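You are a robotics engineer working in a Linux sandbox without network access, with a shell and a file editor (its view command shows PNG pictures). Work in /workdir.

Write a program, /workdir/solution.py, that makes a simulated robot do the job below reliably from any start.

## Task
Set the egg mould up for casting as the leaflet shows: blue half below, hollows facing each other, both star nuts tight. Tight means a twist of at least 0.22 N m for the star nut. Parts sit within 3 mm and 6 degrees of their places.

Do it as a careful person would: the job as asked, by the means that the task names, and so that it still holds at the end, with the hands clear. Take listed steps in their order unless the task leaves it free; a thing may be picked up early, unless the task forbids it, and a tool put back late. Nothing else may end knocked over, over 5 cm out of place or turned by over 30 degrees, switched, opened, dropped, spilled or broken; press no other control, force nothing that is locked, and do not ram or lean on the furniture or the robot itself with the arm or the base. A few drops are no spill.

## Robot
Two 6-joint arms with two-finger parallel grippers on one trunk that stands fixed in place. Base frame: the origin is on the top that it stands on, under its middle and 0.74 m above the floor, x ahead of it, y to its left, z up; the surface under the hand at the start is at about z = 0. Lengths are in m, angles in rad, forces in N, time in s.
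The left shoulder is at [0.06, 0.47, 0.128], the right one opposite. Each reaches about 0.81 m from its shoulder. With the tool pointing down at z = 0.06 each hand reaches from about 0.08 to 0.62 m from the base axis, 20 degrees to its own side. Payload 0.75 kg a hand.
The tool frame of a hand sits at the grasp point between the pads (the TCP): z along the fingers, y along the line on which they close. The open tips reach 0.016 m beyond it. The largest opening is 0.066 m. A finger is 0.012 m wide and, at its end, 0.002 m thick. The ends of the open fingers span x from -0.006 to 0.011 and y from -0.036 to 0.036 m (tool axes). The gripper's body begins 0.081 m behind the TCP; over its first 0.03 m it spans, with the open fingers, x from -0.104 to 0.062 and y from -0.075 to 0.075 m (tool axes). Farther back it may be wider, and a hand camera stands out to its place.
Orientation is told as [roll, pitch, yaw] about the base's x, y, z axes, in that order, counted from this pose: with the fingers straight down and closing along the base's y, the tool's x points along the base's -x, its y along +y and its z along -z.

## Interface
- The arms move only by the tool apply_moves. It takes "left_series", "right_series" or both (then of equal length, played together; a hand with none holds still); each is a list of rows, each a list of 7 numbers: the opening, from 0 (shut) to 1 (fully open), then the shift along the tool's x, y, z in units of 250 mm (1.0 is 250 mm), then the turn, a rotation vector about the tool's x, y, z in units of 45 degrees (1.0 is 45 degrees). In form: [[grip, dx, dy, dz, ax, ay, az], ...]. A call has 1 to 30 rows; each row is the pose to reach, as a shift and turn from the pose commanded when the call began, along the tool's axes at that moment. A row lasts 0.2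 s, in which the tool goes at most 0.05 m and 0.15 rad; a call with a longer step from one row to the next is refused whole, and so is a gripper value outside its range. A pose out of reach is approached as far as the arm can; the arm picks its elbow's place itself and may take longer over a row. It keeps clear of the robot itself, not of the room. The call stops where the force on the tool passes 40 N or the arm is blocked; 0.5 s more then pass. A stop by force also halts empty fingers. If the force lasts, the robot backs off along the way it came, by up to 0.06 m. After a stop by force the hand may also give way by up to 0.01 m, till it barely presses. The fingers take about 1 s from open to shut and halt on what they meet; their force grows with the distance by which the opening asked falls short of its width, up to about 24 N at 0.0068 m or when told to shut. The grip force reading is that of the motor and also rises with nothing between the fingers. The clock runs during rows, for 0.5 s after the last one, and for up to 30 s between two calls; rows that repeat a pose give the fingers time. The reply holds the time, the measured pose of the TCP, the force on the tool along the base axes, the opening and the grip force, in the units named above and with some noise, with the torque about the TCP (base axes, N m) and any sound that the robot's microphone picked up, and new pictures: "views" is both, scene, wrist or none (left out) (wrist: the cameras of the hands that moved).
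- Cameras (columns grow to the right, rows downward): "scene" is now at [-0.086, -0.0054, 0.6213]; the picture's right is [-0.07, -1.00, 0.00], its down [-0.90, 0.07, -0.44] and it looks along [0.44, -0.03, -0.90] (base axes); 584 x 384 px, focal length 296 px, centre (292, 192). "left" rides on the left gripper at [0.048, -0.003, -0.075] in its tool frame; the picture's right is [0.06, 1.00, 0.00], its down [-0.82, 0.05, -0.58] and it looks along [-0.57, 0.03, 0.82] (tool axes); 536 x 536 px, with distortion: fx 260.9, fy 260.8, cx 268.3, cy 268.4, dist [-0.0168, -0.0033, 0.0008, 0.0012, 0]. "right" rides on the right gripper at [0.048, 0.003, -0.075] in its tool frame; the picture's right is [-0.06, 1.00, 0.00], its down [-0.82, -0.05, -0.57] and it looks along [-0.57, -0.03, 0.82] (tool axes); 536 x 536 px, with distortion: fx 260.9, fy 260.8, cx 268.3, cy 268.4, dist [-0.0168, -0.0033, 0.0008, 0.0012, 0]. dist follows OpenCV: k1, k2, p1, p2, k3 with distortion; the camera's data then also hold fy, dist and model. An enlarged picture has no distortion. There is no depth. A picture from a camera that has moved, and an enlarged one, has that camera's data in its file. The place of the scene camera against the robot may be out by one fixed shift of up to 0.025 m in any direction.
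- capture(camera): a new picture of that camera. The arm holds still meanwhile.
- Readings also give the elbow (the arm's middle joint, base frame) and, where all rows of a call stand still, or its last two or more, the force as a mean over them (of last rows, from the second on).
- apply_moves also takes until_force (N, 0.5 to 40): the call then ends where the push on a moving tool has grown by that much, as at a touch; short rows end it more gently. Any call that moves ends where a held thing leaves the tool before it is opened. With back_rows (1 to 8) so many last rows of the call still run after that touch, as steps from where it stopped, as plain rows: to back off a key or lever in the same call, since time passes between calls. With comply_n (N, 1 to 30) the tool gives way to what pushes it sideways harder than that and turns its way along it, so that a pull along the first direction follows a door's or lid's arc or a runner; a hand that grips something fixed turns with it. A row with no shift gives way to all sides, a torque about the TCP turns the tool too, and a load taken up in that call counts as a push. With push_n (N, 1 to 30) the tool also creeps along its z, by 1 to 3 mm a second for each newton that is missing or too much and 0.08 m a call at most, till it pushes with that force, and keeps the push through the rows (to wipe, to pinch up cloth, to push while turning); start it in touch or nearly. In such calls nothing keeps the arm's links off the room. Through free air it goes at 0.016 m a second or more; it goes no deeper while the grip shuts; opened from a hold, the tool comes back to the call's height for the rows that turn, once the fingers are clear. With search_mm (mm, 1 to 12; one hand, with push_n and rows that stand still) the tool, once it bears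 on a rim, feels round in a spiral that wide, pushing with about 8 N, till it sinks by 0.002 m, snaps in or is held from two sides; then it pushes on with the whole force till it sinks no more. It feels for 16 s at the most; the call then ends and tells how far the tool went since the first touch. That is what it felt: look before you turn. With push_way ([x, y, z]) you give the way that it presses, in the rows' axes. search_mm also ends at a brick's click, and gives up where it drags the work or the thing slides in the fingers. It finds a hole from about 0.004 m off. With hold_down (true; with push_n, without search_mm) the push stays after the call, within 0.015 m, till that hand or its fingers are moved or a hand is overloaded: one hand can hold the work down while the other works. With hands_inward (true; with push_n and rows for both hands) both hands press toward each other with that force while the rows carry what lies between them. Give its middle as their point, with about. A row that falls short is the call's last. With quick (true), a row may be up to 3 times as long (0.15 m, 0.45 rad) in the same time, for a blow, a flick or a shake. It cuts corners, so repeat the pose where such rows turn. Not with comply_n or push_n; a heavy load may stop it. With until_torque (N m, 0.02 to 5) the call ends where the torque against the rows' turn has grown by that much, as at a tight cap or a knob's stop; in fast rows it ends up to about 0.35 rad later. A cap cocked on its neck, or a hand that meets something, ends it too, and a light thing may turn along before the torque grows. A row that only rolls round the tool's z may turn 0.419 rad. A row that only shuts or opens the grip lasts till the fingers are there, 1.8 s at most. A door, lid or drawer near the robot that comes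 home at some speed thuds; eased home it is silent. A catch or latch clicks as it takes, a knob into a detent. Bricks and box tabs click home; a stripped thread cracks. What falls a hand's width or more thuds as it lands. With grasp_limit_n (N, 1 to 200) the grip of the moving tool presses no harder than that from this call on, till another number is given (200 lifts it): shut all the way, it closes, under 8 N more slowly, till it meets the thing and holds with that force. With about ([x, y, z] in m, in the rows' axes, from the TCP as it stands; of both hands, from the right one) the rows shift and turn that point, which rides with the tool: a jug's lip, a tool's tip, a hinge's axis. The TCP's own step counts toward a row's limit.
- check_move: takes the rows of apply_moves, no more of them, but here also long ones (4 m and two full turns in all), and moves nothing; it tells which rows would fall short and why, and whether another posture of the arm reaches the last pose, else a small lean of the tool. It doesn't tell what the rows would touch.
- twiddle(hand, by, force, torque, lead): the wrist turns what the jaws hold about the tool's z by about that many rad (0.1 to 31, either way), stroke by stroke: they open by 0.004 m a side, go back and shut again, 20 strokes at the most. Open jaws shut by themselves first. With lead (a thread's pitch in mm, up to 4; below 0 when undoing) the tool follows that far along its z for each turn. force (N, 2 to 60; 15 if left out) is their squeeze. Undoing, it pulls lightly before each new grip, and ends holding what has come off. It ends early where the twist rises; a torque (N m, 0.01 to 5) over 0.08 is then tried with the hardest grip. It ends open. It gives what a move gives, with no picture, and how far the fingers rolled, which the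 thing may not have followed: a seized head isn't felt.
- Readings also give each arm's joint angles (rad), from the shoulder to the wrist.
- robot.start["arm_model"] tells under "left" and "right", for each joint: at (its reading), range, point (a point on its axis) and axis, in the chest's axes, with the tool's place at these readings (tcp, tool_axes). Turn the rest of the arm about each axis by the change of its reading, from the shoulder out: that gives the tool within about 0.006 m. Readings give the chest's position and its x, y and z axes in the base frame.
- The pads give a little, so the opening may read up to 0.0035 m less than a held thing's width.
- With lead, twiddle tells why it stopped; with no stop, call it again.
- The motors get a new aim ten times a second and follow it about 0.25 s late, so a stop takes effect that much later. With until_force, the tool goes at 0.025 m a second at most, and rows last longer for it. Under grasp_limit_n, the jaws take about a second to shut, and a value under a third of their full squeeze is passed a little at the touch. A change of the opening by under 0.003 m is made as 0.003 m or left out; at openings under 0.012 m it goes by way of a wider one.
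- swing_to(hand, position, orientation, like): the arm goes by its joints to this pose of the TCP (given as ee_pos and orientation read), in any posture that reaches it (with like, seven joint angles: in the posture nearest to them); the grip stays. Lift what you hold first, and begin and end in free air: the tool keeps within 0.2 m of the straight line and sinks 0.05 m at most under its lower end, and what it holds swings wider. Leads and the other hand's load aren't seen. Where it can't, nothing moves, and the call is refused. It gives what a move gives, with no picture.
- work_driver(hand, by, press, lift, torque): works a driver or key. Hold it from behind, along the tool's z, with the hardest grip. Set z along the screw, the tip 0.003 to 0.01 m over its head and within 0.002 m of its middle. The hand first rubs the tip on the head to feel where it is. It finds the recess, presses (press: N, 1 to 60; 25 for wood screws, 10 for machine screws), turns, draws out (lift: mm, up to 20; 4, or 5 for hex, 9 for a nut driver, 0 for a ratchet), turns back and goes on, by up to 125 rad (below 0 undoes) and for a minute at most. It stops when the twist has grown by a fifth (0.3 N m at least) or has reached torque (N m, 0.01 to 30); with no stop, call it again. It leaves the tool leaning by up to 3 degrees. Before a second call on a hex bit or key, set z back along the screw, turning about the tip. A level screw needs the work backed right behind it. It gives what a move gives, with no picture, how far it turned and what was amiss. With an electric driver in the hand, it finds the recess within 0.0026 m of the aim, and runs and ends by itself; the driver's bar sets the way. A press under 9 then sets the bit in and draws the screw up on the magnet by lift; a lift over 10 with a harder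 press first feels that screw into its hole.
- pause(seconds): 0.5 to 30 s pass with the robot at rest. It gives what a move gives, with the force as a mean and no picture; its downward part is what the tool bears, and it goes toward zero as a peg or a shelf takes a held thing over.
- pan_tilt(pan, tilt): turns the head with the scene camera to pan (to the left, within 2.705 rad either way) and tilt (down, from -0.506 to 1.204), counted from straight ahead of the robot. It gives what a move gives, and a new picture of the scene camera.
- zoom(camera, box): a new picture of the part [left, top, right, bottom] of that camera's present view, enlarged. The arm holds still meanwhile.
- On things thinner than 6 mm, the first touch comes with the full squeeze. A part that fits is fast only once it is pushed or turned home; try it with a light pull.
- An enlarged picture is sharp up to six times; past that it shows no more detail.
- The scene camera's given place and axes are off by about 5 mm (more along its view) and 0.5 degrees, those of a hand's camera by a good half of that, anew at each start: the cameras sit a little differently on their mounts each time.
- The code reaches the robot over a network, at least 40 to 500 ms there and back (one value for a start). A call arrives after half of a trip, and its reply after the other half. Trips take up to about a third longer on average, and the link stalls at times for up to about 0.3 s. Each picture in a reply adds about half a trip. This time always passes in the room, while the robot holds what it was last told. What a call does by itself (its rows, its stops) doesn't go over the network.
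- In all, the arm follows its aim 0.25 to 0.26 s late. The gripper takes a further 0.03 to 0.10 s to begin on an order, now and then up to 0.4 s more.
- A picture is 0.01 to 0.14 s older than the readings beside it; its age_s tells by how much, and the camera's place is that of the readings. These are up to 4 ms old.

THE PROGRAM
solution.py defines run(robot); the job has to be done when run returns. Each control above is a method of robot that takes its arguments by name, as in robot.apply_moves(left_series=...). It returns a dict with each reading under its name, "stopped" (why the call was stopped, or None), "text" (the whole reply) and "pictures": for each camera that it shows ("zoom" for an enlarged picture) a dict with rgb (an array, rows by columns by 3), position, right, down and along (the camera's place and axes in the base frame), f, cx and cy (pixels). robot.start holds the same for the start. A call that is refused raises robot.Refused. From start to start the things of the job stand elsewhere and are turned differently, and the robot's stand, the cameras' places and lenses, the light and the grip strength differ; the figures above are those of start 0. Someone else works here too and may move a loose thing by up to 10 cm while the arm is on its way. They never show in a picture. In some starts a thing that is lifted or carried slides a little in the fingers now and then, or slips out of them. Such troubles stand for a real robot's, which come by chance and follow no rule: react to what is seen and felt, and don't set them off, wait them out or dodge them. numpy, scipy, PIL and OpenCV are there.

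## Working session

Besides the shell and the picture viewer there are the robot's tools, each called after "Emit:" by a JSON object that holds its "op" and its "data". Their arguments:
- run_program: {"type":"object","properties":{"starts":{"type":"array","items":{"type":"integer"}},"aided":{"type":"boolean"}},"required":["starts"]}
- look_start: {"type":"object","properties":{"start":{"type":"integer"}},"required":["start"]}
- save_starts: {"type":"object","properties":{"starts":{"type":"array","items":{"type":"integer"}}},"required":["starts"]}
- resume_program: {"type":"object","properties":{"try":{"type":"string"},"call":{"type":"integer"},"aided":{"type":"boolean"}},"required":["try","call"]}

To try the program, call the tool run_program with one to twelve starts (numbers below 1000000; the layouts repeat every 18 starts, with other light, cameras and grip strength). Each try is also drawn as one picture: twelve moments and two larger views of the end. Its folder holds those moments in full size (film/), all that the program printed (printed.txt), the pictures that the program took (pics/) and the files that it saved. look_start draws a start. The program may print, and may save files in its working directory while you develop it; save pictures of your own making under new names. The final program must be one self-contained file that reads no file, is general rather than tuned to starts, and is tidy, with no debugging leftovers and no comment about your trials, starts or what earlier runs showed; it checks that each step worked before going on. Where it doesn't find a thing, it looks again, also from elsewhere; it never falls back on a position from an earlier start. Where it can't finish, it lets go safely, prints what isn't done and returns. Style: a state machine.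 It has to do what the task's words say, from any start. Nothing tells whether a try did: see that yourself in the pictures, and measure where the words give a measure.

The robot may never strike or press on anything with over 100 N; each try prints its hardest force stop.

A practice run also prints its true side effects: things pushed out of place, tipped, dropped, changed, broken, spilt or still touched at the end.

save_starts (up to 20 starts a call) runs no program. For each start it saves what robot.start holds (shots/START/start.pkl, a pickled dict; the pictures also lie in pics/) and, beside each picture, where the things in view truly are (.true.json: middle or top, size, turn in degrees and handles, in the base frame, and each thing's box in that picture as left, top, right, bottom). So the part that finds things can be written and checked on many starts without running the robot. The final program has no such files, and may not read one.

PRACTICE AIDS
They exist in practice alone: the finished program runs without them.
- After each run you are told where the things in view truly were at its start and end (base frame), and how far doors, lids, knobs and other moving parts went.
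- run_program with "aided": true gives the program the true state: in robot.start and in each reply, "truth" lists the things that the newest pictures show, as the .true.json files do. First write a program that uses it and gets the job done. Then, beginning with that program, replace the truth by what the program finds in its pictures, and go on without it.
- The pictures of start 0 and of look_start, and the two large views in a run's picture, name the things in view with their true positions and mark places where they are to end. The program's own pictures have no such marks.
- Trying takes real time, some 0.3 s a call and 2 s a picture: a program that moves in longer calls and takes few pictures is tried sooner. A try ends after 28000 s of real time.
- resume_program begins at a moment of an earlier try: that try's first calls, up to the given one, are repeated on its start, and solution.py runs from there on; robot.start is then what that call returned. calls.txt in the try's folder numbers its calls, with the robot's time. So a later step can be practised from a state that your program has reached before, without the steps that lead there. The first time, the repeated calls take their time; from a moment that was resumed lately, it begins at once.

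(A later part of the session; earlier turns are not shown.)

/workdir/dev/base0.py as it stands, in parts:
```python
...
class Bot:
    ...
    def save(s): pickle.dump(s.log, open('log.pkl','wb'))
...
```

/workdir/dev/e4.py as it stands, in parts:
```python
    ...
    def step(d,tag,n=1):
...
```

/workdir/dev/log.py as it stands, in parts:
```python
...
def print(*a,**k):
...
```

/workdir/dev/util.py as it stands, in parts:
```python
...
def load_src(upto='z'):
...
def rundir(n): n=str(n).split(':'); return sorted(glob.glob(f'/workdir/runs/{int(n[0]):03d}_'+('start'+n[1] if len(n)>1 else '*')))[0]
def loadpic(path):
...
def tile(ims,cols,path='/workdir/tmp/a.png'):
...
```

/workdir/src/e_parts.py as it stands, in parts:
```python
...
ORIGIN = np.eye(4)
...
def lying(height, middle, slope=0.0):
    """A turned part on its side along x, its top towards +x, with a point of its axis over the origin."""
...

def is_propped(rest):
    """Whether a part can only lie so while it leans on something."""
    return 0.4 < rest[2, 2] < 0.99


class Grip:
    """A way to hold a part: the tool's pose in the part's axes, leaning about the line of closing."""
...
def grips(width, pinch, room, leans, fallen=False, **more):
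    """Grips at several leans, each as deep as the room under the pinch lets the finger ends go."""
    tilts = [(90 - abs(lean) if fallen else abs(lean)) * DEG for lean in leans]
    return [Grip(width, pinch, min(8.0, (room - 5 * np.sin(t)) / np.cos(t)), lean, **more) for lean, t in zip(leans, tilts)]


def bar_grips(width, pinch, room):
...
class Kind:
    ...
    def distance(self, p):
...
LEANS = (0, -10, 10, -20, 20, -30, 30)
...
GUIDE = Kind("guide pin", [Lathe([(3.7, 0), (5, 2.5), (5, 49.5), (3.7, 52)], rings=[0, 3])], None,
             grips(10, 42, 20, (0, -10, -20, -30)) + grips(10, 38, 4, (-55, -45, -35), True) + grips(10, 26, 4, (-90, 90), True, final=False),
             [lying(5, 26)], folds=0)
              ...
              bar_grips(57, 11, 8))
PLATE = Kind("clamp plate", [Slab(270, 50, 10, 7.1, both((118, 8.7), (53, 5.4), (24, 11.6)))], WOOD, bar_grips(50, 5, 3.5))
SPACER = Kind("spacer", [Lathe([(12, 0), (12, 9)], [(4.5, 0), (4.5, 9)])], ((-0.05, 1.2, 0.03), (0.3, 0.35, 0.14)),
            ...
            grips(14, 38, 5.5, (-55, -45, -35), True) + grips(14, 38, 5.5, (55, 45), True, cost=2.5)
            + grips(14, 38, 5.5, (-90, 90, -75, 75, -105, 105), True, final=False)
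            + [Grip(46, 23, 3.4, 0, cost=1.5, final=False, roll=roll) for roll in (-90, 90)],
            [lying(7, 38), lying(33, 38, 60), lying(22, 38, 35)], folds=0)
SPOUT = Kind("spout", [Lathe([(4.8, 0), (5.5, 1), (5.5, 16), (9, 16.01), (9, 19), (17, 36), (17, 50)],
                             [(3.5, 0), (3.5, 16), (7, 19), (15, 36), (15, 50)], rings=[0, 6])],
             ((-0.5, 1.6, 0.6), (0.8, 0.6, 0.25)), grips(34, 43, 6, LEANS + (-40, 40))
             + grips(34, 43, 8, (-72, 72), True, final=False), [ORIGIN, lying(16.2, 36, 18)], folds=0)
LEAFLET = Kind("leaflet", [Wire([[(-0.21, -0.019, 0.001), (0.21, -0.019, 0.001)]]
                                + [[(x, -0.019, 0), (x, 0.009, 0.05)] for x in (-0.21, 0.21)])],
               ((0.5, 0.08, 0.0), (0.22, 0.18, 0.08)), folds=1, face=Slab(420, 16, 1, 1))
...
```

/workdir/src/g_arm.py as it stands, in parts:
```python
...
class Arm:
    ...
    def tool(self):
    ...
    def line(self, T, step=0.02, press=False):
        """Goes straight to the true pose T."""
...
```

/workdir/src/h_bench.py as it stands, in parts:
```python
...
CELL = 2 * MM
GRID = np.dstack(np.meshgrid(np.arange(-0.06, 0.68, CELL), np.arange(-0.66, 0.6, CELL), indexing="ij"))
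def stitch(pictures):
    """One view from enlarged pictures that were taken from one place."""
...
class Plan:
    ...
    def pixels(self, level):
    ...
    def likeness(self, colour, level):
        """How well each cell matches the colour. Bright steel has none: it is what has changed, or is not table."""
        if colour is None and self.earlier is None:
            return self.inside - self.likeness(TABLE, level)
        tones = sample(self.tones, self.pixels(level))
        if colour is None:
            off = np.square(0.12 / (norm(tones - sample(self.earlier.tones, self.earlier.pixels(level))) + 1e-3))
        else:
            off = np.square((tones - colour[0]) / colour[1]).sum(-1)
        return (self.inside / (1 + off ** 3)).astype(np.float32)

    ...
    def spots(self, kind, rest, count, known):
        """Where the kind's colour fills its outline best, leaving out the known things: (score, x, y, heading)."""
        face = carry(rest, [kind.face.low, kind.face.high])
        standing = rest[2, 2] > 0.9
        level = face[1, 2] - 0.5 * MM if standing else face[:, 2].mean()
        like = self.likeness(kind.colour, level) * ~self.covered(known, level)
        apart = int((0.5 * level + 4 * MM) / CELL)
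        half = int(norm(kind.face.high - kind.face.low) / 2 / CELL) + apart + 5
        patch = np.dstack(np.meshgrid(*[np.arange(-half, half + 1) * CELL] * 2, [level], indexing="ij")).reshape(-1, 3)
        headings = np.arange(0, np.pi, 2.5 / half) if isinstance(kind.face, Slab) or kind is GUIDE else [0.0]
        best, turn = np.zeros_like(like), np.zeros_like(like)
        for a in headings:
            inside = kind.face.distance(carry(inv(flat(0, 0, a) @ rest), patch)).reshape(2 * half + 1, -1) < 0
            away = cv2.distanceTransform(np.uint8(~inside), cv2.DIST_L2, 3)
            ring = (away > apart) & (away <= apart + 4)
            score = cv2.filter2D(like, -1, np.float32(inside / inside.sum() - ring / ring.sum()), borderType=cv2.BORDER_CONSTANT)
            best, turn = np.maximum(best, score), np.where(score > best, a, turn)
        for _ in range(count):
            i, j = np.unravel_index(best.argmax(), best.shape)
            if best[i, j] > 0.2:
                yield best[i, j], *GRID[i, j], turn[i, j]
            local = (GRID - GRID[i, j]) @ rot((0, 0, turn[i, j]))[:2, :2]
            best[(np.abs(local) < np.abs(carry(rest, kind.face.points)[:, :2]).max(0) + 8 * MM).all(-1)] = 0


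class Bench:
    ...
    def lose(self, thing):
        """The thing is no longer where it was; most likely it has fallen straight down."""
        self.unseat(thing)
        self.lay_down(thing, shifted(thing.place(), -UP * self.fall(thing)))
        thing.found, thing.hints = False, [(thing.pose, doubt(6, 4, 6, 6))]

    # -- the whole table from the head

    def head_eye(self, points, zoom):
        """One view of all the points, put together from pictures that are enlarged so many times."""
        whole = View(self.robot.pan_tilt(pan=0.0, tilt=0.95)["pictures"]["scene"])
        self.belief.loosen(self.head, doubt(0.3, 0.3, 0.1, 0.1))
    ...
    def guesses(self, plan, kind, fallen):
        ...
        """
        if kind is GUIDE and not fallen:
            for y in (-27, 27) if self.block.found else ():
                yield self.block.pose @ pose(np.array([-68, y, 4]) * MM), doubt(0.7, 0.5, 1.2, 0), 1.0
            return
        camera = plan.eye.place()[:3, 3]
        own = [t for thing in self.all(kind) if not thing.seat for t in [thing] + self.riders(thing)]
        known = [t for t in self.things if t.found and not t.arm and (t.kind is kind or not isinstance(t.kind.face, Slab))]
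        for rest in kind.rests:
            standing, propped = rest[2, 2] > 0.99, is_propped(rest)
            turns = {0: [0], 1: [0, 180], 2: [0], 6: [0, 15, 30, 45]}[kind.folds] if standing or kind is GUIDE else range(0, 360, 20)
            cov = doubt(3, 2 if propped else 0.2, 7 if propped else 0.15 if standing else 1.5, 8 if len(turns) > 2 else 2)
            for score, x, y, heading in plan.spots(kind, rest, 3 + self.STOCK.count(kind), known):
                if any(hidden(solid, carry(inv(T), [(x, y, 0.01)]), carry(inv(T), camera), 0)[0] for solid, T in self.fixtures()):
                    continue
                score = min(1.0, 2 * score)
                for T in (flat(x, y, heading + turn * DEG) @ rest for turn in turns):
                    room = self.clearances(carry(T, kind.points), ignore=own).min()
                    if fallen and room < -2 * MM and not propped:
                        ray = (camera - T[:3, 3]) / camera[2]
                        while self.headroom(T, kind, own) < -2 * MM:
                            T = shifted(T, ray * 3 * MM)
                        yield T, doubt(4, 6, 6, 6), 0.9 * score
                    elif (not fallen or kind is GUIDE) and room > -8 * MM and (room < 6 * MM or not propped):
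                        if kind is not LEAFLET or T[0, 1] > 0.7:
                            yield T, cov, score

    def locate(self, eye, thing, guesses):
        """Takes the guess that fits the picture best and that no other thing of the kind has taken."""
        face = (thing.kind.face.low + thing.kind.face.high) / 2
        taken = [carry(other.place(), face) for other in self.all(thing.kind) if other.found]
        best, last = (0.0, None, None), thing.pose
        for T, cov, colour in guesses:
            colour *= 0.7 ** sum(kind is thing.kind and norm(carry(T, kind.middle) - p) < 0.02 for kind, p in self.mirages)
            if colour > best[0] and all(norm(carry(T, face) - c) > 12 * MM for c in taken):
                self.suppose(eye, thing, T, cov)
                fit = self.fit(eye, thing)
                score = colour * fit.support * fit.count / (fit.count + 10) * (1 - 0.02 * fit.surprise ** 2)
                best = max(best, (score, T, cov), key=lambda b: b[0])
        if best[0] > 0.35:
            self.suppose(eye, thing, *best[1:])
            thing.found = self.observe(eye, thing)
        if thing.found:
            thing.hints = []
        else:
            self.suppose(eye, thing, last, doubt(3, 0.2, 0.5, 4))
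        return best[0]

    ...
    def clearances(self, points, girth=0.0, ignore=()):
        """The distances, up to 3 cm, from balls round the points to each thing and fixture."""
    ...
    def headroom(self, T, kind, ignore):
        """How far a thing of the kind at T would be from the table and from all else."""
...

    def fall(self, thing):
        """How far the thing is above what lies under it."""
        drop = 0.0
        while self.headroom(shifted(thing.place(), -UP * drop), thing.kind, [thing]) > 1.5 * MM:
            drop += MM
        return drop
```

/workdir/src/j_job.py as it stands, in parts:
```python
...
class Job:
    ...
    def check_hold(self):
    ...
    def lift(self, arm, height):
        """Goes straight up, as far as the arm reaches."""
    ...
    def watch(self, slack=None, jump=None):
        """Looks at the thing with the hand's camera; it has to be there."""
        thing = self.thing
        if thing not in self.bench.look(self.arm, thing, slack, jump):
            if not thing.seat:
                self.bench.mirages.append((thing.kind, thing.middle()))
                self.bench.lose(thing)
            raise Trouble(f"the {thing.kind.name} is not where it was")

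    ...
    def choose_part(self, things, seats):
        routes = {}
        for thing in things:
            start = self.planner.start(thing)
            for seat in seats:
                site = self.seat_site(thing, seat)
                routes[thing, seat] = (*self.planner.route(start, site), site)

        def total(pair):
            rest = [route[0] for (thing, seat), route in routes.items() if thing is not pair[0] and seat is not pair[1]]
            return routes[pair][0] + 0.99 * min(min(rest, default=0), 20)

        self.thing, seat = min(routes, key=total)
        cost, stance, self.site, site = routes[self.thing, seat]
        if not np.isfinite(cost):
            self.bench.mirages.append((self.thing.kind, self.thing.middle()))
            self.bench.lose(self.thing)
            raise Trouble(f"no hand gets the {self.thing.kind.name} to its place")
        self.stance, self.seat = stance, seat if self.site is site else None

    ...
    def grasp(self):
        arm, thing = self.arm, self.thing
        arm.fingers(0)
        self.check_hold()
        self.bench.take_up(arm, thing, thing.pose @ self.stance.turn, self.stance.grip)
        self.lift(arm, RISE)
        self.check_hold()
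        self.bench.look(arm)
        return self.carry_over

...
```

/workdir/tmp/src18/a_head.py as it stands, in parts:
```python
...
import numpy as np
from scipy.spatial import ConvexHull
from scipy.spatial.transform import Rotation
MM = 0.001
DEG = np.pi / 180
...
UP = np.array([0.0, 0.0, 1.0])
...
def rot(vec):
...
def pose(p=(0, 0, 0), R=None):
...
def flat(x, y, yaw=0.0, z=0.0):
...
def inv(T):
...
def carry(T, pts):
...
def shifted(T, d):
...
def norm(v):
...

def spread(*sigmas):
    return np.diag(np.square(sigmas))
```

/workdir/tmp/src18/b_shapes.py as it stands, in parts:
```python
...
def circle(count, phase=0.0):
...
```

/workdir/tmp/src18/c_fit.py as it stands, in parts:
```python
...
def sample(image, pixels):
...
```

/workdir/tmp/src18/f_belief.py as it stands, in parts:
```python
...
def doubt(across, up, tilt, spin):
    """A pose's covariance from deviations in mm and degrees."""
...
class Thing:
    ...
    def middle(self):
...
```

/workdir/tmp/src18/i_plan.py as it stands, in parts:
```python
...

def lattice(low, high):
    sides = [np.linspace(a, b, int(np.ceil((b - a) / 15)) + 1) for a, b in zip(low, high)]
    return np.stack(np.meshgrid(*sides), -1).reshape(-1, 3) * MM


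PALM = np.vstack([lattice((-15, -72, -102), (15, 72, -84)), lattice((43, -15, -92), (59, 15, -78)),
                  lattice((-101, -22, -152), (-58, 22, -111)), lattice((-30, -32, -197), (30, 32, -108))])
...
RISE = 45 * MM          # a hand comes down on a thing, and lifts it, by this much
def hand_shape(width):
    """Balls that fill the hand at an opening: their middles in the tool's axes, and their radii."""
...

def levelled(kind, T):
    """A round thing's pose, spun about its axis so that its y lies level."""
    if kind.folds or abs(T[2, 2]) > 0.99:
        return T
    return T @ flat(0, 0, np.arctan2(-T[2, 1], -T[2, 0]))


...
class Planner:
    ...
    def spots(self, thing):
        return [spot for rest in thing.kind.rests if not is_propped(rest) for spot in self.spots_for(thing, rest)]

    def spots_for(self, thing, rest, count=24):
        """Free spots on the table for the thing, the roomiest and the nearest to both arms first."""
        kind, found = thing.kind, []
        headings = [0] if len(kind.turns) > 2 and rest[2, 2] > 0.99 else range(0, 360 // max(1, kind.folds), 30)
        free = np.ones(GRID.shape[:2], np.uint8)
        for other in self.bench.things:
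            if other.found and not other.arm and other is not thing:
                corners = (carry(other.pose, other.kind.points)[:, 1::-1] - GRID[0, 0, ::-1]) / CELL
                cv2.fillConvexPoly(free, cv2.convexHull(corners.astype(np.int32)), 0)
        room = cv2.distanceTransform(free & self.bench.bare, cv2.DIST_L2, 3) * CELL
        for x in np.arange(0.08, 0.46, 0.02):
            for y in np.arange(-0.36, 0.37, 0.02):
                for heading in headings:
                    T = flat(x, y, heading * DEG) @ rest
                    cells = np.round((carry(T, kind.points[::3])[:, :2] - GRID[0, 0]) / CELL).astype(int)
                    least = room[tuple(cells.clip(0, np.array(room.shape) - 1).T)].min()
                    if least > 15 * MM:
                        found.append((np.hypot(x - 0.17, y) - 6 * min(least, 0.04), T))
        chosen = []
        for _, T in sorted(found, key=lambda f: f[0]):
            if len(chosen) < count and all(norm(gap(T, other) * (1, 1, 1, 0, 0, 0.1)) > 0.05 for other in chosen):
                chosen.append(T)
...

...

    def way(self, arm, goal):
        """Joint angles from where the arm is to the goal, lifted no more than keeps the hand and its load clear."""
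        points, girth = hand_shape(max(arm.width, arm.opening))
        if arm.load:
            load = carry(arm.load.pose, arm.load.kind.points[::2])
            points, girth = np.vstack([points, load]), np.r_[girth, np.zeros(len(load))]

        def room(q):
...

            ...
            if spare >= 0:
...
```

View /workdir/tmp/a.png

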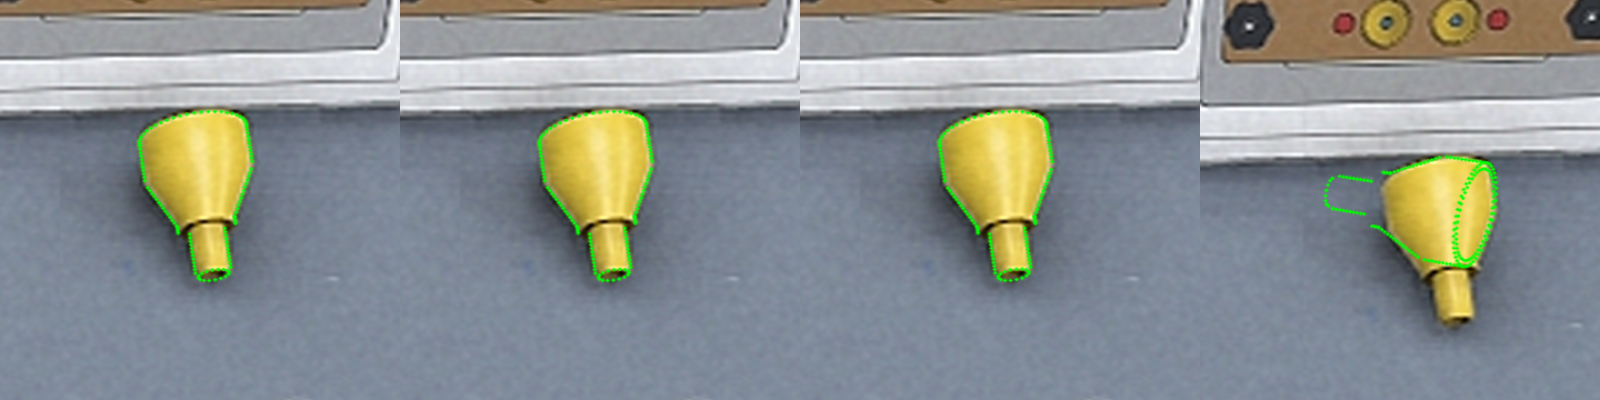

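```bash
cd /workdir && python3 - <<'E'
p='src/h_bench.py'; s=open(p).read()
def rep(a,b,cnt=1):
    global s
    assert s.count(a)==cnt,(a,s.count(a)); s=s.replace(a,b)
rep('''        for a in headings:
            inside = kind.face.distance(carry(inv(flat(0, 0, a) @ rest), patch)).reshape(2 * half + 1, -1) < 0
''','''        for a in headings:
            inside = kind.face.distance(carry(inv(flat(0, 0, a) @ rest), patch)).reshape(2 * half + 1, -1) < 0
            if kind is SPOUT and not standing:      # on its side it shows a round patch, whichever way it points
                inside = norm(patch[:, :2]).reshape(inside.shape) < 0.8 * kind.high[0]
''')
rep('''            colour *= 0.7 ** sum(kind is thing.kind and norm(carry(T, kind.middle) - p) < 0.02 for kind, p in self.mirages)
''','''            colour *= 0.7 ** sum(kind is thing.kind and norm((T - other)[:3] @ (0, 0, kind.height, 1)) < 0.015
                                 and T[:3, 2] @ other[:3, 2] > 0.95 for kind, other in self.mirages)
''')
rep('''        thing.found, thing.hints = False, [(thing.pose, doubt(6, 4, 6, 6))]
''','''        thing.found, thing.hints = False, [(thing.pose, doubt(6, 4, 6, 6))]

    def doubt_sighting(self, thing):
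        """The thing is not as it seemed to be; the same sight of it counts for less from now on."""
        self.mirages.append((thing.kind, thing.pose))
        self.lose(thing)
''')
open(p,'w').write(s)
p='src/j_job.py'; s=open(p).read()
rep('''                self.bench.mirages.append((thing.kind, thing.middle()))
                self.bench.lose(thing)
''','''                self.bench.doubt_sighting(thing)
''')
rep('''            self.bench.mirages.append((self.thing.kind, self.thing.middle()))
            self.bench.lose(self.thing)
''','''            self.bench.doubt_sighting(self.thing)
''')
rep('''        self.lift(arm, RISE)
        self.check_hold()
''','''        step = self.planner.sidestep(arm)
        if step.any():
            arm.line(shifted(arm.tool(), step), 0.005)
        self.lift(arm, RISE - step[2])
        self.check_hold()
''')
open(p,'w').write(s)
p='src/i_plan.py'; s=open(p).read()
rep('''    def way(self, arm, goal):
        """Joint angles from where the arm is to the goal, lifted no more than keeps the hand and its load clear."""
        points, girth = hand_shape(max(arm.width, arm.opening))
        if arm.load:
            load = carry(arm.load.pose, arm.load.kind.points[::2])
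            points, girth = np.vstack([points, load]), np.r_[girth, np.zeros(len(load))]
''','''    def sidestep(self, arm):
        """The first move of a lift: none, or a slanted one where the load would meet something that overhangs it."""
        points, girth = laden_shape(arm)
        points = carry(arm.tool(), points)

        def room(step):
            places = [step * 0.5, step] + [np.r_[step[:2], z] for z in np.arange(12 * MM, RISE, 6 * MM)]
            return min(min(self.bench.clearances(points + place, girth).min() for place in places), 4 * MM)

        straight = room(np.zeros(3))
        if straight > 2 * MM:
            return np.zeros(3)
        steps = [np.r_[way * size, 8] * MM for size in (6, 11, 16) for way in circle(12)]
        best = max(steps, key=lambda step: room(step) - 0.05 * norm(step))
        return best if room(best) > straight + 2.5 * MM else np.zeros(3)

    def way(self, arm, goal):
        """Joint angles from where the arm is to the goal, lifted no more than keeps the hand and its load clear."""
        points, girth = laden_shape(arm)
''')
rep('''def levelled(kind, T):''','''def laden_shape(arm):
    """The same for a hand as it is now, with what it holds."""
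    points, girth = hand_shape(max(arm.width, arm.opening))
    load = carry(arm.load.pose, arm.load.kind.points) if arm.load else np.zeros((0, 3))
    return np.vstack([points, load]), np.r_[girth, np.zeros(len(load))]


def levelled(kind, T):''')
open(p,'w').write(s)
E
sed -i 's/^for k in job.__dict__, : k.setdefault.*/job.aside=np.zeros(3); b.mirages=[]/' dev/t31.py; python3 dev/t31.py 18 120 720 779 spout | tail -9;  grep -n "LOCATE\|^survey" runs/018_start111/log.txt | tr '\n' ' ' | sed 's/  */ /g' | cut -c1-1500; ls runs/018_start111/pics | grep scene.png | sort -n | cut -d_ -f1| tr '\n' ' '; echo; grep -n "LOCATE\|^survey" runs/018_start108/log.txt | tr '\n' ' ' | sed 's/  */ /g' | cut -c1-2200; ls runs/018_start108/pics | grep scene.png | sort -n | cut -d_ -f1| tr '\n' ' '
```

```text
time 2.1901862621307373
  spots spout 1.00 0.31@468,-242
  spots spout 0.31 0.28@502,-248
  spots spout 1.00 0.31@468,-242
  spots spout 0.31 0.28@502,-248
0.41 c0.56 s0.94 n62 u2.2 [ 491.5 -248.0   12.8] -> [ 486.3 -254.0   12.6] axis [0.95, 0.04, 0.32]
0.40 c0.56 s0.94 n63 u2.4 [ 492.2 -251.6   12.8] -> [ 486.5 -254.1   12.4] axis [0.95, 0.05, 0.32]
0.32 c0.56 s0.92 n66 u3.8 [ 492.2 -244.4   12.8] -> [ 486.5 -254.1   12.3] axis [0.95, 0.04, 0.31]
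0.25 c0.56 s0.53 n78 u1.5 [ 507.2 -238.9   12.8] -> [ 507.3 -243.1   12.9] axis [-0.53, -0.78, 0.33]
1:survey #0 t0 158:survey #79 t159 175: LOCATE blue half True 0.92 of 5 at [306.4 240.8 11.0] tilt 0 408:survey #229 t436 432:survey #245 t463 456:survey #261 t489 480:survey #277 t516 533:survey #314 t585 557:survey #330 t612 581:survey #346 t638 605:survey #362 t664 659:survey #398 t725 683:survey #414 t750 708:survey #430 t776 732:survey #446 t802 738:survey #448 t808 751: LOCATE clamp plate True 0.93 of 6 at [ 309.9 -460.6 5.0] tilt 0 753: LOCATE core pin True 0.59 of 40 at [ 249.5 -400.0 7.0] tilt 91 786:survey #477 t858 792:survey #479 t862 805: LOCATE clamp plate True 0.51 of 7 at [ 389.1 -208.4 5.0] tilt 0 816:survey #494 t888 829: LOCATE clamp plate True 0.40 of 6 at [ 372.0 -205.4 33.5] tilt 18 844:survey #509 t914 857: LOCATE clamp plate True 0.37 of 6 at [ 389.1 -208.5 5.0] tilt 0 873:survey #524 t941 885: LOCATE clamp plate False 0.25 of 6 at [ 388.7 -208.2 5.1] tilt 0 889:survey #535 t957 901: LOCATE clamp plate False 0.28 of 6 at [ 388.7 -208.2 5.1] tilt 0 907: LOCATE clamp plate True 0.50 of 7 at [ 392.3 -205.7 18.5] tilt 13 936:survey #566 t1023 960:survey #582 t1048 984:survey #598 t1074 1008:survey #614 t1099 1041:survey #635 t1134 1054: LOCATE clamp plate True 0.92 of 5 at [ 95.8 -82.5 5.0] tilt 0 1087:survey #662 t1182 1111:survey #678 t1207 1135:survey #694 t1232 1159:survey #710 t1257 1209:survey #748 t1318 1233:survey #764 t1344 
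000 003 100 107 266 273 282 289 298 305 314 321 352 359 368 375 384 391 400 407 437 444 453 460 469 476 486 493 518 525 533 540 548 555 563 570 573 580 606 613 622 629 638 645 654 661 675 682 702 709 718 725 734 741 750 757 788 795 804 811 
1:survey #0 t0 147:survey #66 t133 164: LOCATE blue half True 0.93 of 4 at [146.9 315.0 11.0] tilt 0 191:survey #93 t170 208: LOCATE blue half True 0.92 of 5 at [148.0 294.7 11.0] tilt 0 398:survey #211 t418 453:survey #241 t473 674:survey #378 t712 698:survey #394 t736 722:survey #410 t759 744:survey #425 t782 757: LOCATE clamp plate True 0.42 of 6 at [318.4 -8.0 63.0] tilt 1 767:survey #440 t810 779: LOCATE clamp plate False 0.32 of 5 at [318.4 -8.0 63.0] tilt 1 783:survey #451 t826 795: LOCATE clamp plate False 0.31 of 5 at [318.4 -8.0 63.0] tilt 1 801: LOCATE clamp plate False 0.35 of 6 at [317.5 -7.6 63.0] tilt 1 805: LOCATE clamp plate True 0.44 of 7 at [380.1 -78.2 35.5] tilt 15 823:survey #474 t884 873:survey #502 t928 897:survey #518 t950 921:survey #534 t972 945:survey #550 t995 1644:survey #862 t1958 1652: LOCATE core pin True 0.70 of 48 at [181.1 -90.4 7.0] tilt 90 1654: LOCATE core pin True 0.53 of 49 at [249.0 -61.0 12.8] tilt 51 1669:survey #877 t1995 1676: LOCATE core pin False 0.34 of 49 at [248.5 -61.0 12.8] tilt 51 1784:survey #938 t2110 1791: LOCATE core pin True 0.38 of 103 at [248.3 -60.7 12.8] tilt 50 1801:survey #953 t2139 1807: LOCATE core pin False 0.35 of 103 at [248.3 -60.7 12.8] tilt 50 1811:survey #964 t2155 1817: LOCATE core pin False 0.37 of 103 at [248.3 -60.7 12.8] tilt 50 1822: LOCATE core pin False 0.00 of 1 at [247.9 -60.4 12.8] tilt 50 1825: LOCATE core pin False 0.34 of 31 at [247.8 -60.5 12.8] tilt 50 1829: LOCATE core pin True 0.42 of 20 at [319.0 37.4 87.1] tilt 79 1841:survey #989 t2215 1847: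 LOCATE core pin False 0.29 of 103 at [319.6 37.3 87.1] tilt 79 1851:survey #1000 t2229 1857: LOCATE core pin False 0.29 of 103 at [319.6 37.4 87.1] tilt 79 1862: LOCATE core pin False 0.24 of 20 at [319.5 37.3 87.1] tilt 79 1864: LOCATE core pin False 0.28 of 62 at [319.5 37.2 87.1] tilt 79 1867: LOCATE core pin False 0.00 of 1 at [319.3 37.4 87.1] tilt 79 1870: LOCATE core pin False 0.00 of 59 at [319.5 37.3 87.1] tilt 79 1873: LOCATE core pin True 0.49 of 65 at [431.1 15.4 7.0] tilt 90 1881:survey #1032 t2303 1887: LOCATE core pin False 0.36 of 103 at [431.1 15.4 7.0] tilt 90 1891:survey #1043 t2317 1897: LOCATE core pin False 0.
000 004 084 091 114 121 244 251 276 283 420 427 436 443 452 459 467 474 482 489 492 499 517 524 545 552 561 568 577 584 593 600 916 923 931 938 993 1000 1008 1015 1018 1025 1044 1051 1054 1061 1087 1094 1097 1104 1131 1138 1141 1148 1176 1183 1186 1193 
```

```bash
cd /workdir && cat > tmp/x.py <<'E'
sys.argv=['','18','120','720','779']
exec(open('/workdir/dev/t31.py').read().split('if len(sys.argv)>5')[0])
plan=_S['plan']; tones=sample(plan.tones,plan.pixels(0.016)); i,j=np.round((np.array([.496,-.254])-GRID[0,0])/CELL).astype(int)
np.set_printoptions(precision=2)
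for di in (-6,-2,2,6): print(tones[i+di,j-6:j+7:3].ravel())
print(plan.likeness(SPOUT.colour,.016)[i-12:i+13:3,j-12:j+13:3])
E
python3 -c "import sys; exec(open('/workdir/tmp/x.py').read())" | tail -13; python3 - <<'E'
exec(open('/workdir/dev/util.py').read())
ims=[]
for r,k in (('18:111',533),('18:108',467),('18:108',931)):
    d=rundir(r); P=[loadpic(f'{d}/pics/{k+i:03d}_zoom.png') for i in range(1,7)]
    exec(load_src('h')); v=stitch(P); ims.append(v.rgb[0:480,450:1250])
tile(ims,2)
E
```

```text
[-0.29  0.23  0.05  0.10  1.08  0.36  0.25  0.85  0.27 -0.06  1.24  0.42 -0.33  1.25  0.41]
[ 0.01  1.08  0.34  0.18  0.97  0.31  0.25  0.80  0.24 -0.02  1.24  0.41 -0.23  1.36  0.48]
[ 0.06  1.18  0.40  0.16  1.01  0.33  0.26  0.79  0.24  0.04  1.19  0.40 -0.15  1.34  0.47]
[ 0.17  1.01  0.33  0.19  0.98  0.33  0.27  0.78  0.24  0.01  1.26  0.43 -0.19  1.39  0.49]
[[0.00 0.00 0.00 0.00 0.05 0.33 0.00 0.00 0.00]
 [0.00 0.00 0.00 0.03 0.03 0.22 0.02 0.00 0.00]
 [0.00 0.00 0.00 0.09 0.01 0.37 0.53 0.00 0.00]
 [0.00 0.00 0.02 0.03 0.01 0.37 0.90 0.00 0.00]
 [0.00 0.00 0.26 0.04 0.01 0.24 0.77 0.01 0.00]
 [0.00 0.00 0.12 0.05 0.01 0.20 0.75 0.00 0.00]
 [0.00 0.01 0.04 0.04 0.01 0.38 0.90 0.00 0.00]
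 [0.00 0.02 0.05 0.03 0.02 0.50 0.61 0.00 0.00]
 [0.00 0.02 0.15 0.06 0.04 0.04 0.00 0.00 0.00]]
```

View /workdir/tmp/a.png

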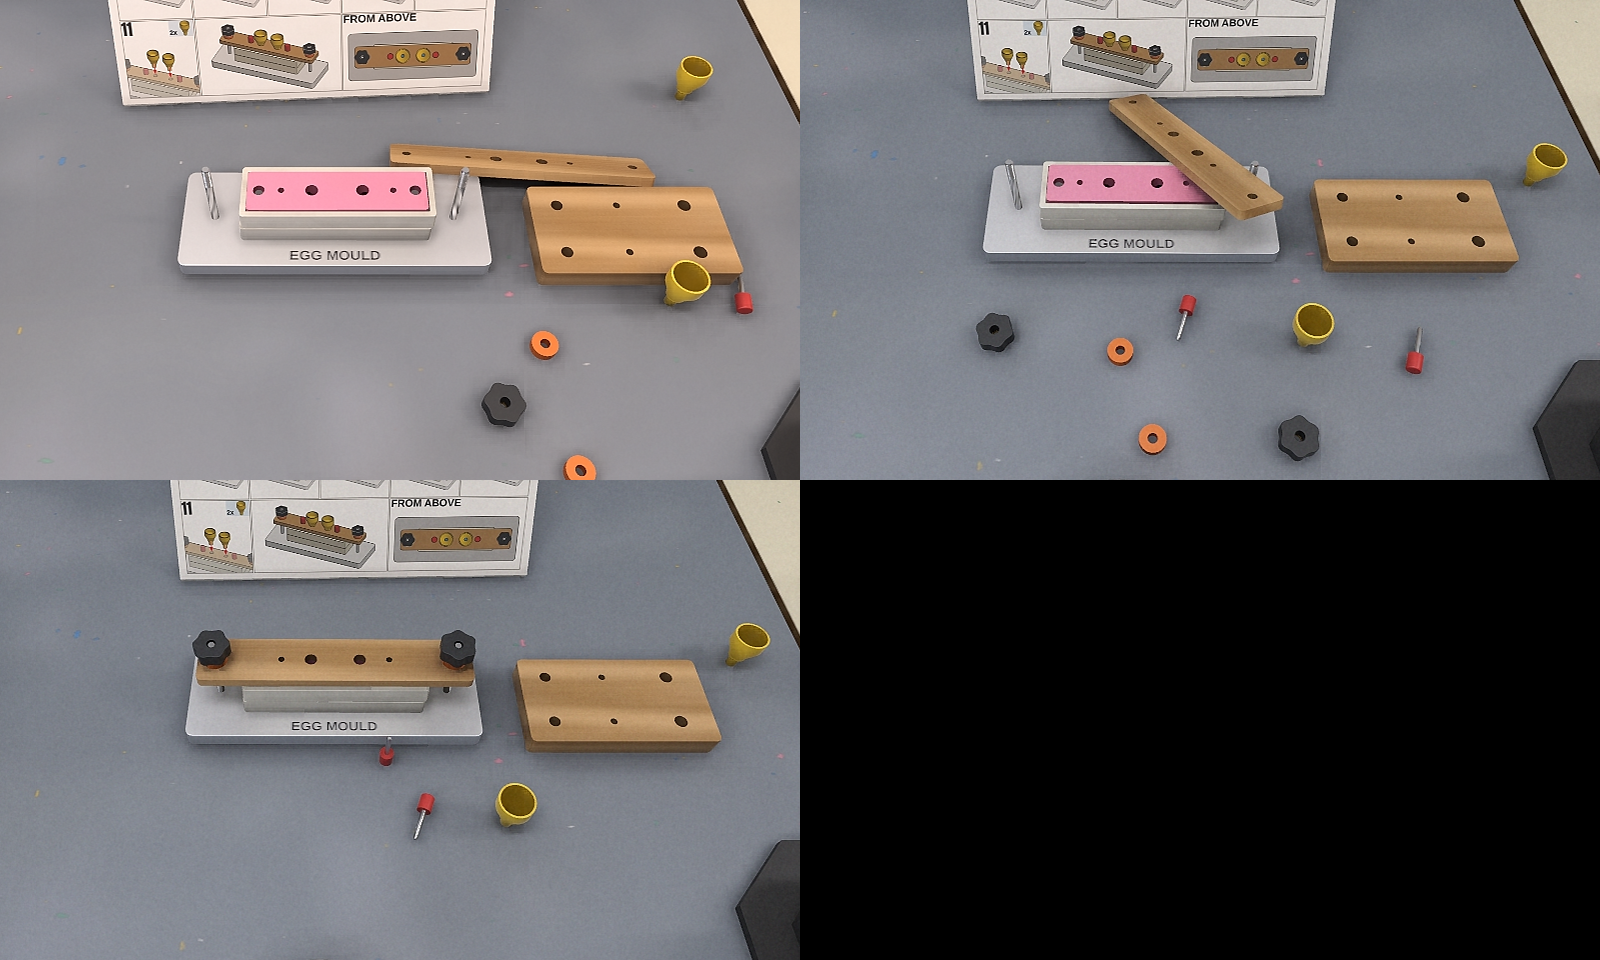

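```bash
cd /workdir && python3 - <<'E'
def rep(a,b,cnt=1):
    global s
    assert s.count(a)==cnt,(a,s.count(a)); s=s.replace(a,b)
p='src/a_head.py'; s=open(p).read()
rep('from scipy.spatial import ConvexHull','from scipy.optimize import linprog\nfrom scipy.spatial import ConvexHull')
rep('''def spread(*sigmas):
    return np.diag(np.square(sigmas))
''','''def spread(*sigmas):
    return np.diag(np.square(sigmas))


def lattice(low, high, step=15):
    """Points that fill a box, which is given in mm."""
    sides = [np.linspace(a, b, int(np.ceil((b - a) / step)) + 1) for a, b in zip(low, high)]
    return np.stack(np.meshgrid(*sides), -1).reshape(-1, 3) * MM
''')
open(p,'w').write(s)
p='src/i_plan.py'; s=open(p).read()
rep('''def lattice(low, high):
    sides = [np.linspace(a, b, int(np.ceil((b - a) / 15)) + 1) for a, b in zip(low, high)]
    return np.stack(np.meshgrid(*sides), -1).reshape(-1, 3) * MM


''','')
rep('''        return [spot for rest in thing.kind.rests if not is_propped(rest) for spot in self.spots_for(thing, rest)]''',
'''        rests = [rest for rest in thing.kind.rests if rest[2, 2] > -0.1 and not is_propped(rest)]
        return [spot for rest in rests for spot in self.spots_for(thing, rest)]''')
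rep("and rest[2, 2] > 0.99 else range(0, 360 // max","and is_standing(rest) else range(0, 360 // max")
rep("    if kind.folds or abs(T[2, 2]) > 0.99:","    if kind.folds or is_standing(T):")
open(p,'w').write(s)

p='src/e_parts.py'; s=open(p).read()
rep('''def is_propped(rest):
    """Whether a part can only lie so while it leans on something."""
    return 0.4 < rest[2, 2] < 0.99
''','''def is_standing(T):
    return abs(T[2, 2]) > 0.99


def is_propped(T):
    """Whether a part can only lie so while it leans on something."""
    return abs(T[2, 2]) > 0.4 and not is_standing(T)
''')
rep("tilts = [(90 - abs(lean) if fallen else abs(lean)) * DEG for lean in leans]","tilts = [abs(90 * fallen - abs(lean)) * DEG for lean in leans]")
rep('''grips(14, 38, 5.5, (-90, 90, -75, 75, -105, 105), True, final=False)''','''grips(14, 38, 5.5, (-90, 90, -75, 75, -105, 105, -135, 135), True, final=False)''')
rep('''[lying(7, 38), lying(33, 38, 60), lying(22, 38, 35)], folds=0)''','''[lying(7, 38), lying(33, 38, 60), lying(22, 38, 35), lying(10, 38, -32), lying(8, 38, -90)], folds=0)''')
rep('''             ((-0.5, 1.6, 0.6), (0.8, 0.6, 0.25)), grips(34, 43, 6, LEANS + (-40, 40))
             + grips(34, 43, 8, (-72, 72), True, final=False), [ORIGIN, lying(16.2, 36, 18)], folds=0)''',
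'''             ([(-0.5, 1.6, 0.6), (0.05, 1.1, 0.36)], [(0.8, 0.6, 0.25), (0.4, 0.4, 0.16)]),
             grips(34, 43, 6, LEANS + (-40, 40)) + grips(34, 43, 8, (-72, 72), True, final=False)
             + [Grip(34, 42, 4, lean, final=False) for lean in (-126, 126)],
             [ORIGIN, lying(16.2, 36, 18), lying(14, 36, -90)], folds=0)''')
rep('''WOOD, bar_grips(50, 5, 3.5))''','''WOOD,
             bar_grips(50, 5, 3.5) + grips(50, 7.5, 3, LEANS, cost=3.0, final=False))''')
open(p,'w').write(s)

p='src/h_bench.py'; s=open(p).read()
rep('''            off = np.square((tones - colour[0]) / colour[1]).sum(-1)''','''            off = np.square((tones[..., None, :] - colour[0]) / colour[1]).sum(-1).min(-1)''')
rep('''        standing = rest[2, 2] > 0.9
        level = face[1, 2] - 0.5 * MM if standing else face[:, 2].mean()''','''        standing = is_standing(rest)
        level = face[:, 2].max() - 0.5 * MM if standing else face[:, 2].mean()''')
rep('''            if kind is SPOUT and not standing:      # on its side it shows a round patch, whichever way it points''','''            if kind is SPOUT and rest is not ORIGIN:        # once fallen it shows a round patch''')
rep('''        for rest in kind.rests:
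            standing, propped = rest[2, 2] > 0.99, is_propped(rest)''','''        for rest in kind.rests if self.first else kind.rests[:1]:
            standing, propped = is_standing(rest), is_propped(rest)''')
rep('''                    if fallen and room < -2 * MM and not propped:
                        ray = (camera - T[:3, 3]) / camera[2]
                        while self.headroom(T, kind, own) < -2 * MM:
                            T = shifted(T, ray * 3 * MM)
                        yield T, doubt(4, 6, 6, 6), 0.9 * score
                    elif (not fallen or kind is GUIDE) and room > -8 * MM and (room < 6 * MM or not propped):
                        if kind is not LEAFLET or T[0, 1] > 0.7:
                            yield T, cov, score
''','''                    if fallen and not propped and room < (20 * MM if kind.folds == 2 else -2 * MM):
                        for perch in self.perches(kind, T, (camera - T[:3, 3]) / camera[2], own):
                            yield perch, doubt(4, 4, 5, 5), 0.9 * score
                    elif (not fallen or kind is GUIDE) and room > -8 * MM and (room < 6 * MM or not propped):
                        if kind is not LEAFLET or T[0, 1] > 0.7:
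                            yield T, cov, score

    def perches(self, kind, T, ray, ignore):
        """Poses, up the line of sight from T, in which a thing would lie on others; a long one lies aslant."""
        if kind.folds != 2:
            while self.headroom(T, kind, ignore) < -2 * MM:
                T = shifted(T, ray * 3 * MM)
            yield T
            return
        foot = lattice(kind.low / MM, (*kind.high[:2] / MM, 0), 10)
        for rise in np.arange(6, 105, 6) * MM:
            here = shifted(T, ray * rise)
            ground = self.relief(carry(here, foot), ignore)
            pitch, roll, height = linprog((0, 0, 1), -np.c_[foot[:, :2], np.ones(len(foot))], -ground, bounds=(None, None)).x
            if height > 2 * MM and abs(height - rise) < 5 * MM:
                yield here @ pose(UP * (height - rise), rot((np.arctan(roll), -np.arctan(pitch), 0)))
''')
rep('''    def fall(self, thing):''','''    def relief(self, points, ignore):
        """The height of the things that stand at each of the points."""
        levels = np.arange(0, 110, 3) * MM
        columns = np.dstack(np.broadcast_arrays(points[:, :1], points[:, 1:2], levels))
        filled = np.zeros(columns.shape[:2], bool)
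        for t in self.things:
            if t.found and not t.arm and t not in ignore and norm(points - t.middle())[:, None].min() < t.kind.radius + 0.1:
                filled |= t.kind.distance(carry(inv(t.pose), columns)) < 1.5 * MM
        return (filled * levels).max(1)

    def fall(self, thing):''')
rep("norm(points - t.middle())[:, None].min() < t.kind.radius + 0.1","norm((points - t.middle())[:, :2]).min() < t.kind.radius")
open(p,'w').write(s)
E
python3 dev/t31.py 18 120 720 779 spout | tail -7; python3 dev/t31.py 18 111 479 533 clamp | tail -8; cp tmp/a.png tmp/a1.png;  python3 dev/t31.py 18 108 425 467 clamp | tail -8; cp tmp/a.png tmp/a2.png; python3 dev/t31.py 18 108 877 931 core | tail -12; python3 -c "
from PIL import Image; import numpy as np
Image.fromarray(np.vstack([np.array(Image.open(f'/workdir/tmp/{n}.png').resize((1200,300))) for n in ('a1','a2','a')])).save('/workdir/tmp/a.png')"
```

```text
  spots spout 1.00 0.80@472,-240 0.45@308,556 0.39@446,-248 0.29@550,-248 0.27@282,556
  spots spout 0.31 0.70@504,-258 0.54@326,588 0.28@594,-260 0.22@628,-100
  spots spout -1.00 0.82@462,-238 0.56@304,558 0.48@488,-244 0.29@554,-244 0.28@436,-238
0.73 c1.00 s0.94 n63 u2.3 [ 493.5 -258.0   12.8] -> [ 486.4 -254.0   12.5] axis [0.95, 0.05, 0.32]
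0.67 c1.00 s0.94 n62 u2.9 [ 494.2 -254.4   12.8] -> [ 486.7 -254.2   12.1] axis [0.95, 0.04, 0.31]
0.62 c1.00 s0.93 n62 u3.4 [ 494.2 -261.6   12.8] -> [ 486.6 -254.1   12.2] axis [0.95, 0.05, 0.32]
0.41 c1.00 s0.54 n73 u2.6 [ 509.2 -248.9   12.8] -> [ 508.0 -245.0   12.7] axis [-0.44, -0.87, 0.24]
 LOCATE clamp plate True 0.71 of 21 at [387.1 -205.7 20.9] tilt 28
time 6.885165691375732
  spots clamp plate 1.00 0.48@388,-208 0.40@296,-294 0.38@348,-290 0.28@346,-224
  spots clamp plate 1.00 0.48@388,-208 0.40@296,-294 0.38@348,-290 0.28@346,-224
0.60 c0.86 s0.81 n226 u2.2 [ 377.3 -202.3   21.5] -> [ 387.4 -206.0   20.4] axis [0.06, 1.0, 0.02]
0.54 c0.86 s0.69 n159 u1.4 [ 356.6 -192.2   46.4] -> [ 357.4 -187.4   43.6] axis [0.03, 1.0, 0.06]
0.53 c0.86 s0.71 n144 u2.0 [ 365.3 -196.3   34.6] -> [ 364.8 -205.5   32.3] axis [0.05, 1.0, 0.04]
0.52 c0.86 s0.72 n144 u2.3 [ 369.7 -198.3   33.2] -> [ 367.1 -205.8   29.3] axis [-0.01, 0.99, 0.11]
 LOCATE clamp plate True 0.69 of 8 at [374.3 -63.1 53.9] tilt 24
time 6.0927770137786865
  spots clamp plate 1.00 0.72@410,-68 0.42@290,-320 0.42@334,-322 0.27@350,-178
  spots clamp plate 1.00 0.72@410,-68 0.42@290,-320 0.42@334,-322 0.27@350,-178
0.69 c0.90 s0.96 n239 u2.9 [374.4 -62.7  52.6] -> [373.2 -63.0  55.2] axis [0.81, 0.46, -0.36]
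0.37 c0.90 s0.52 n240 u2.9 [364.4 -59.8  68.1] -> [362.9 -59.3  65.4] axis [0.81, 0.44, -0.39]
0.20 c0.75 s0.37 n232 u3.5 [ 318.2 -309.5   29.0] -> [ 319.4 -318.6   32.9] axis [-0.15, 0.97, 0.19]
0.14 c0.49 s0.36 n256 u2.9 [ 296.7 -157.3   78.1] -> [ 290.6 -159.5   72.3] axis [-0.09, 0.99, 0.12]
  spots core pin 0.57 0.53@238,-60
  spots core pin -0.53 0.54@244,-60
  spots core pin -1.00 0.74@242,-60
  spots core pin 0.00 0.63@246,-60
  spots core pin 0.87 0.60@232,-58 0.58@364,594 0.53@344,594 0.34@324,594
  spots core pin 0.57 0.53@238,-60
  spots core pin -0.53 0.54@244,-60
  spots core pin -1.00 0.74@242,-60
0.60 c1.00 s0.79 n35 u0.7 [242.0 -60.0  23.0] -> [244.4 -60.2  23.0] axis [0.0, 0.0, -1.0]
0.59 c1.00 s0.81 n30 u1.2 [249.5 -64.2  13.4] -> [248.8 -61.1  13.1] axis [-0.8, 0.15, 0.58]
0.57 c1.00 s0.79 n28 u1.0 [250.3 -60.0  13.4] -> [248.8 -60.8  13.1] axis [-0.8, 0.13, 0.59]
0.50 c1.00 s0.85 n30 u3.2 [247.4 -67.9  13.4] -> [249.2 -61.3  12.3] axis [-0.79, 0.16, 0.59]
```

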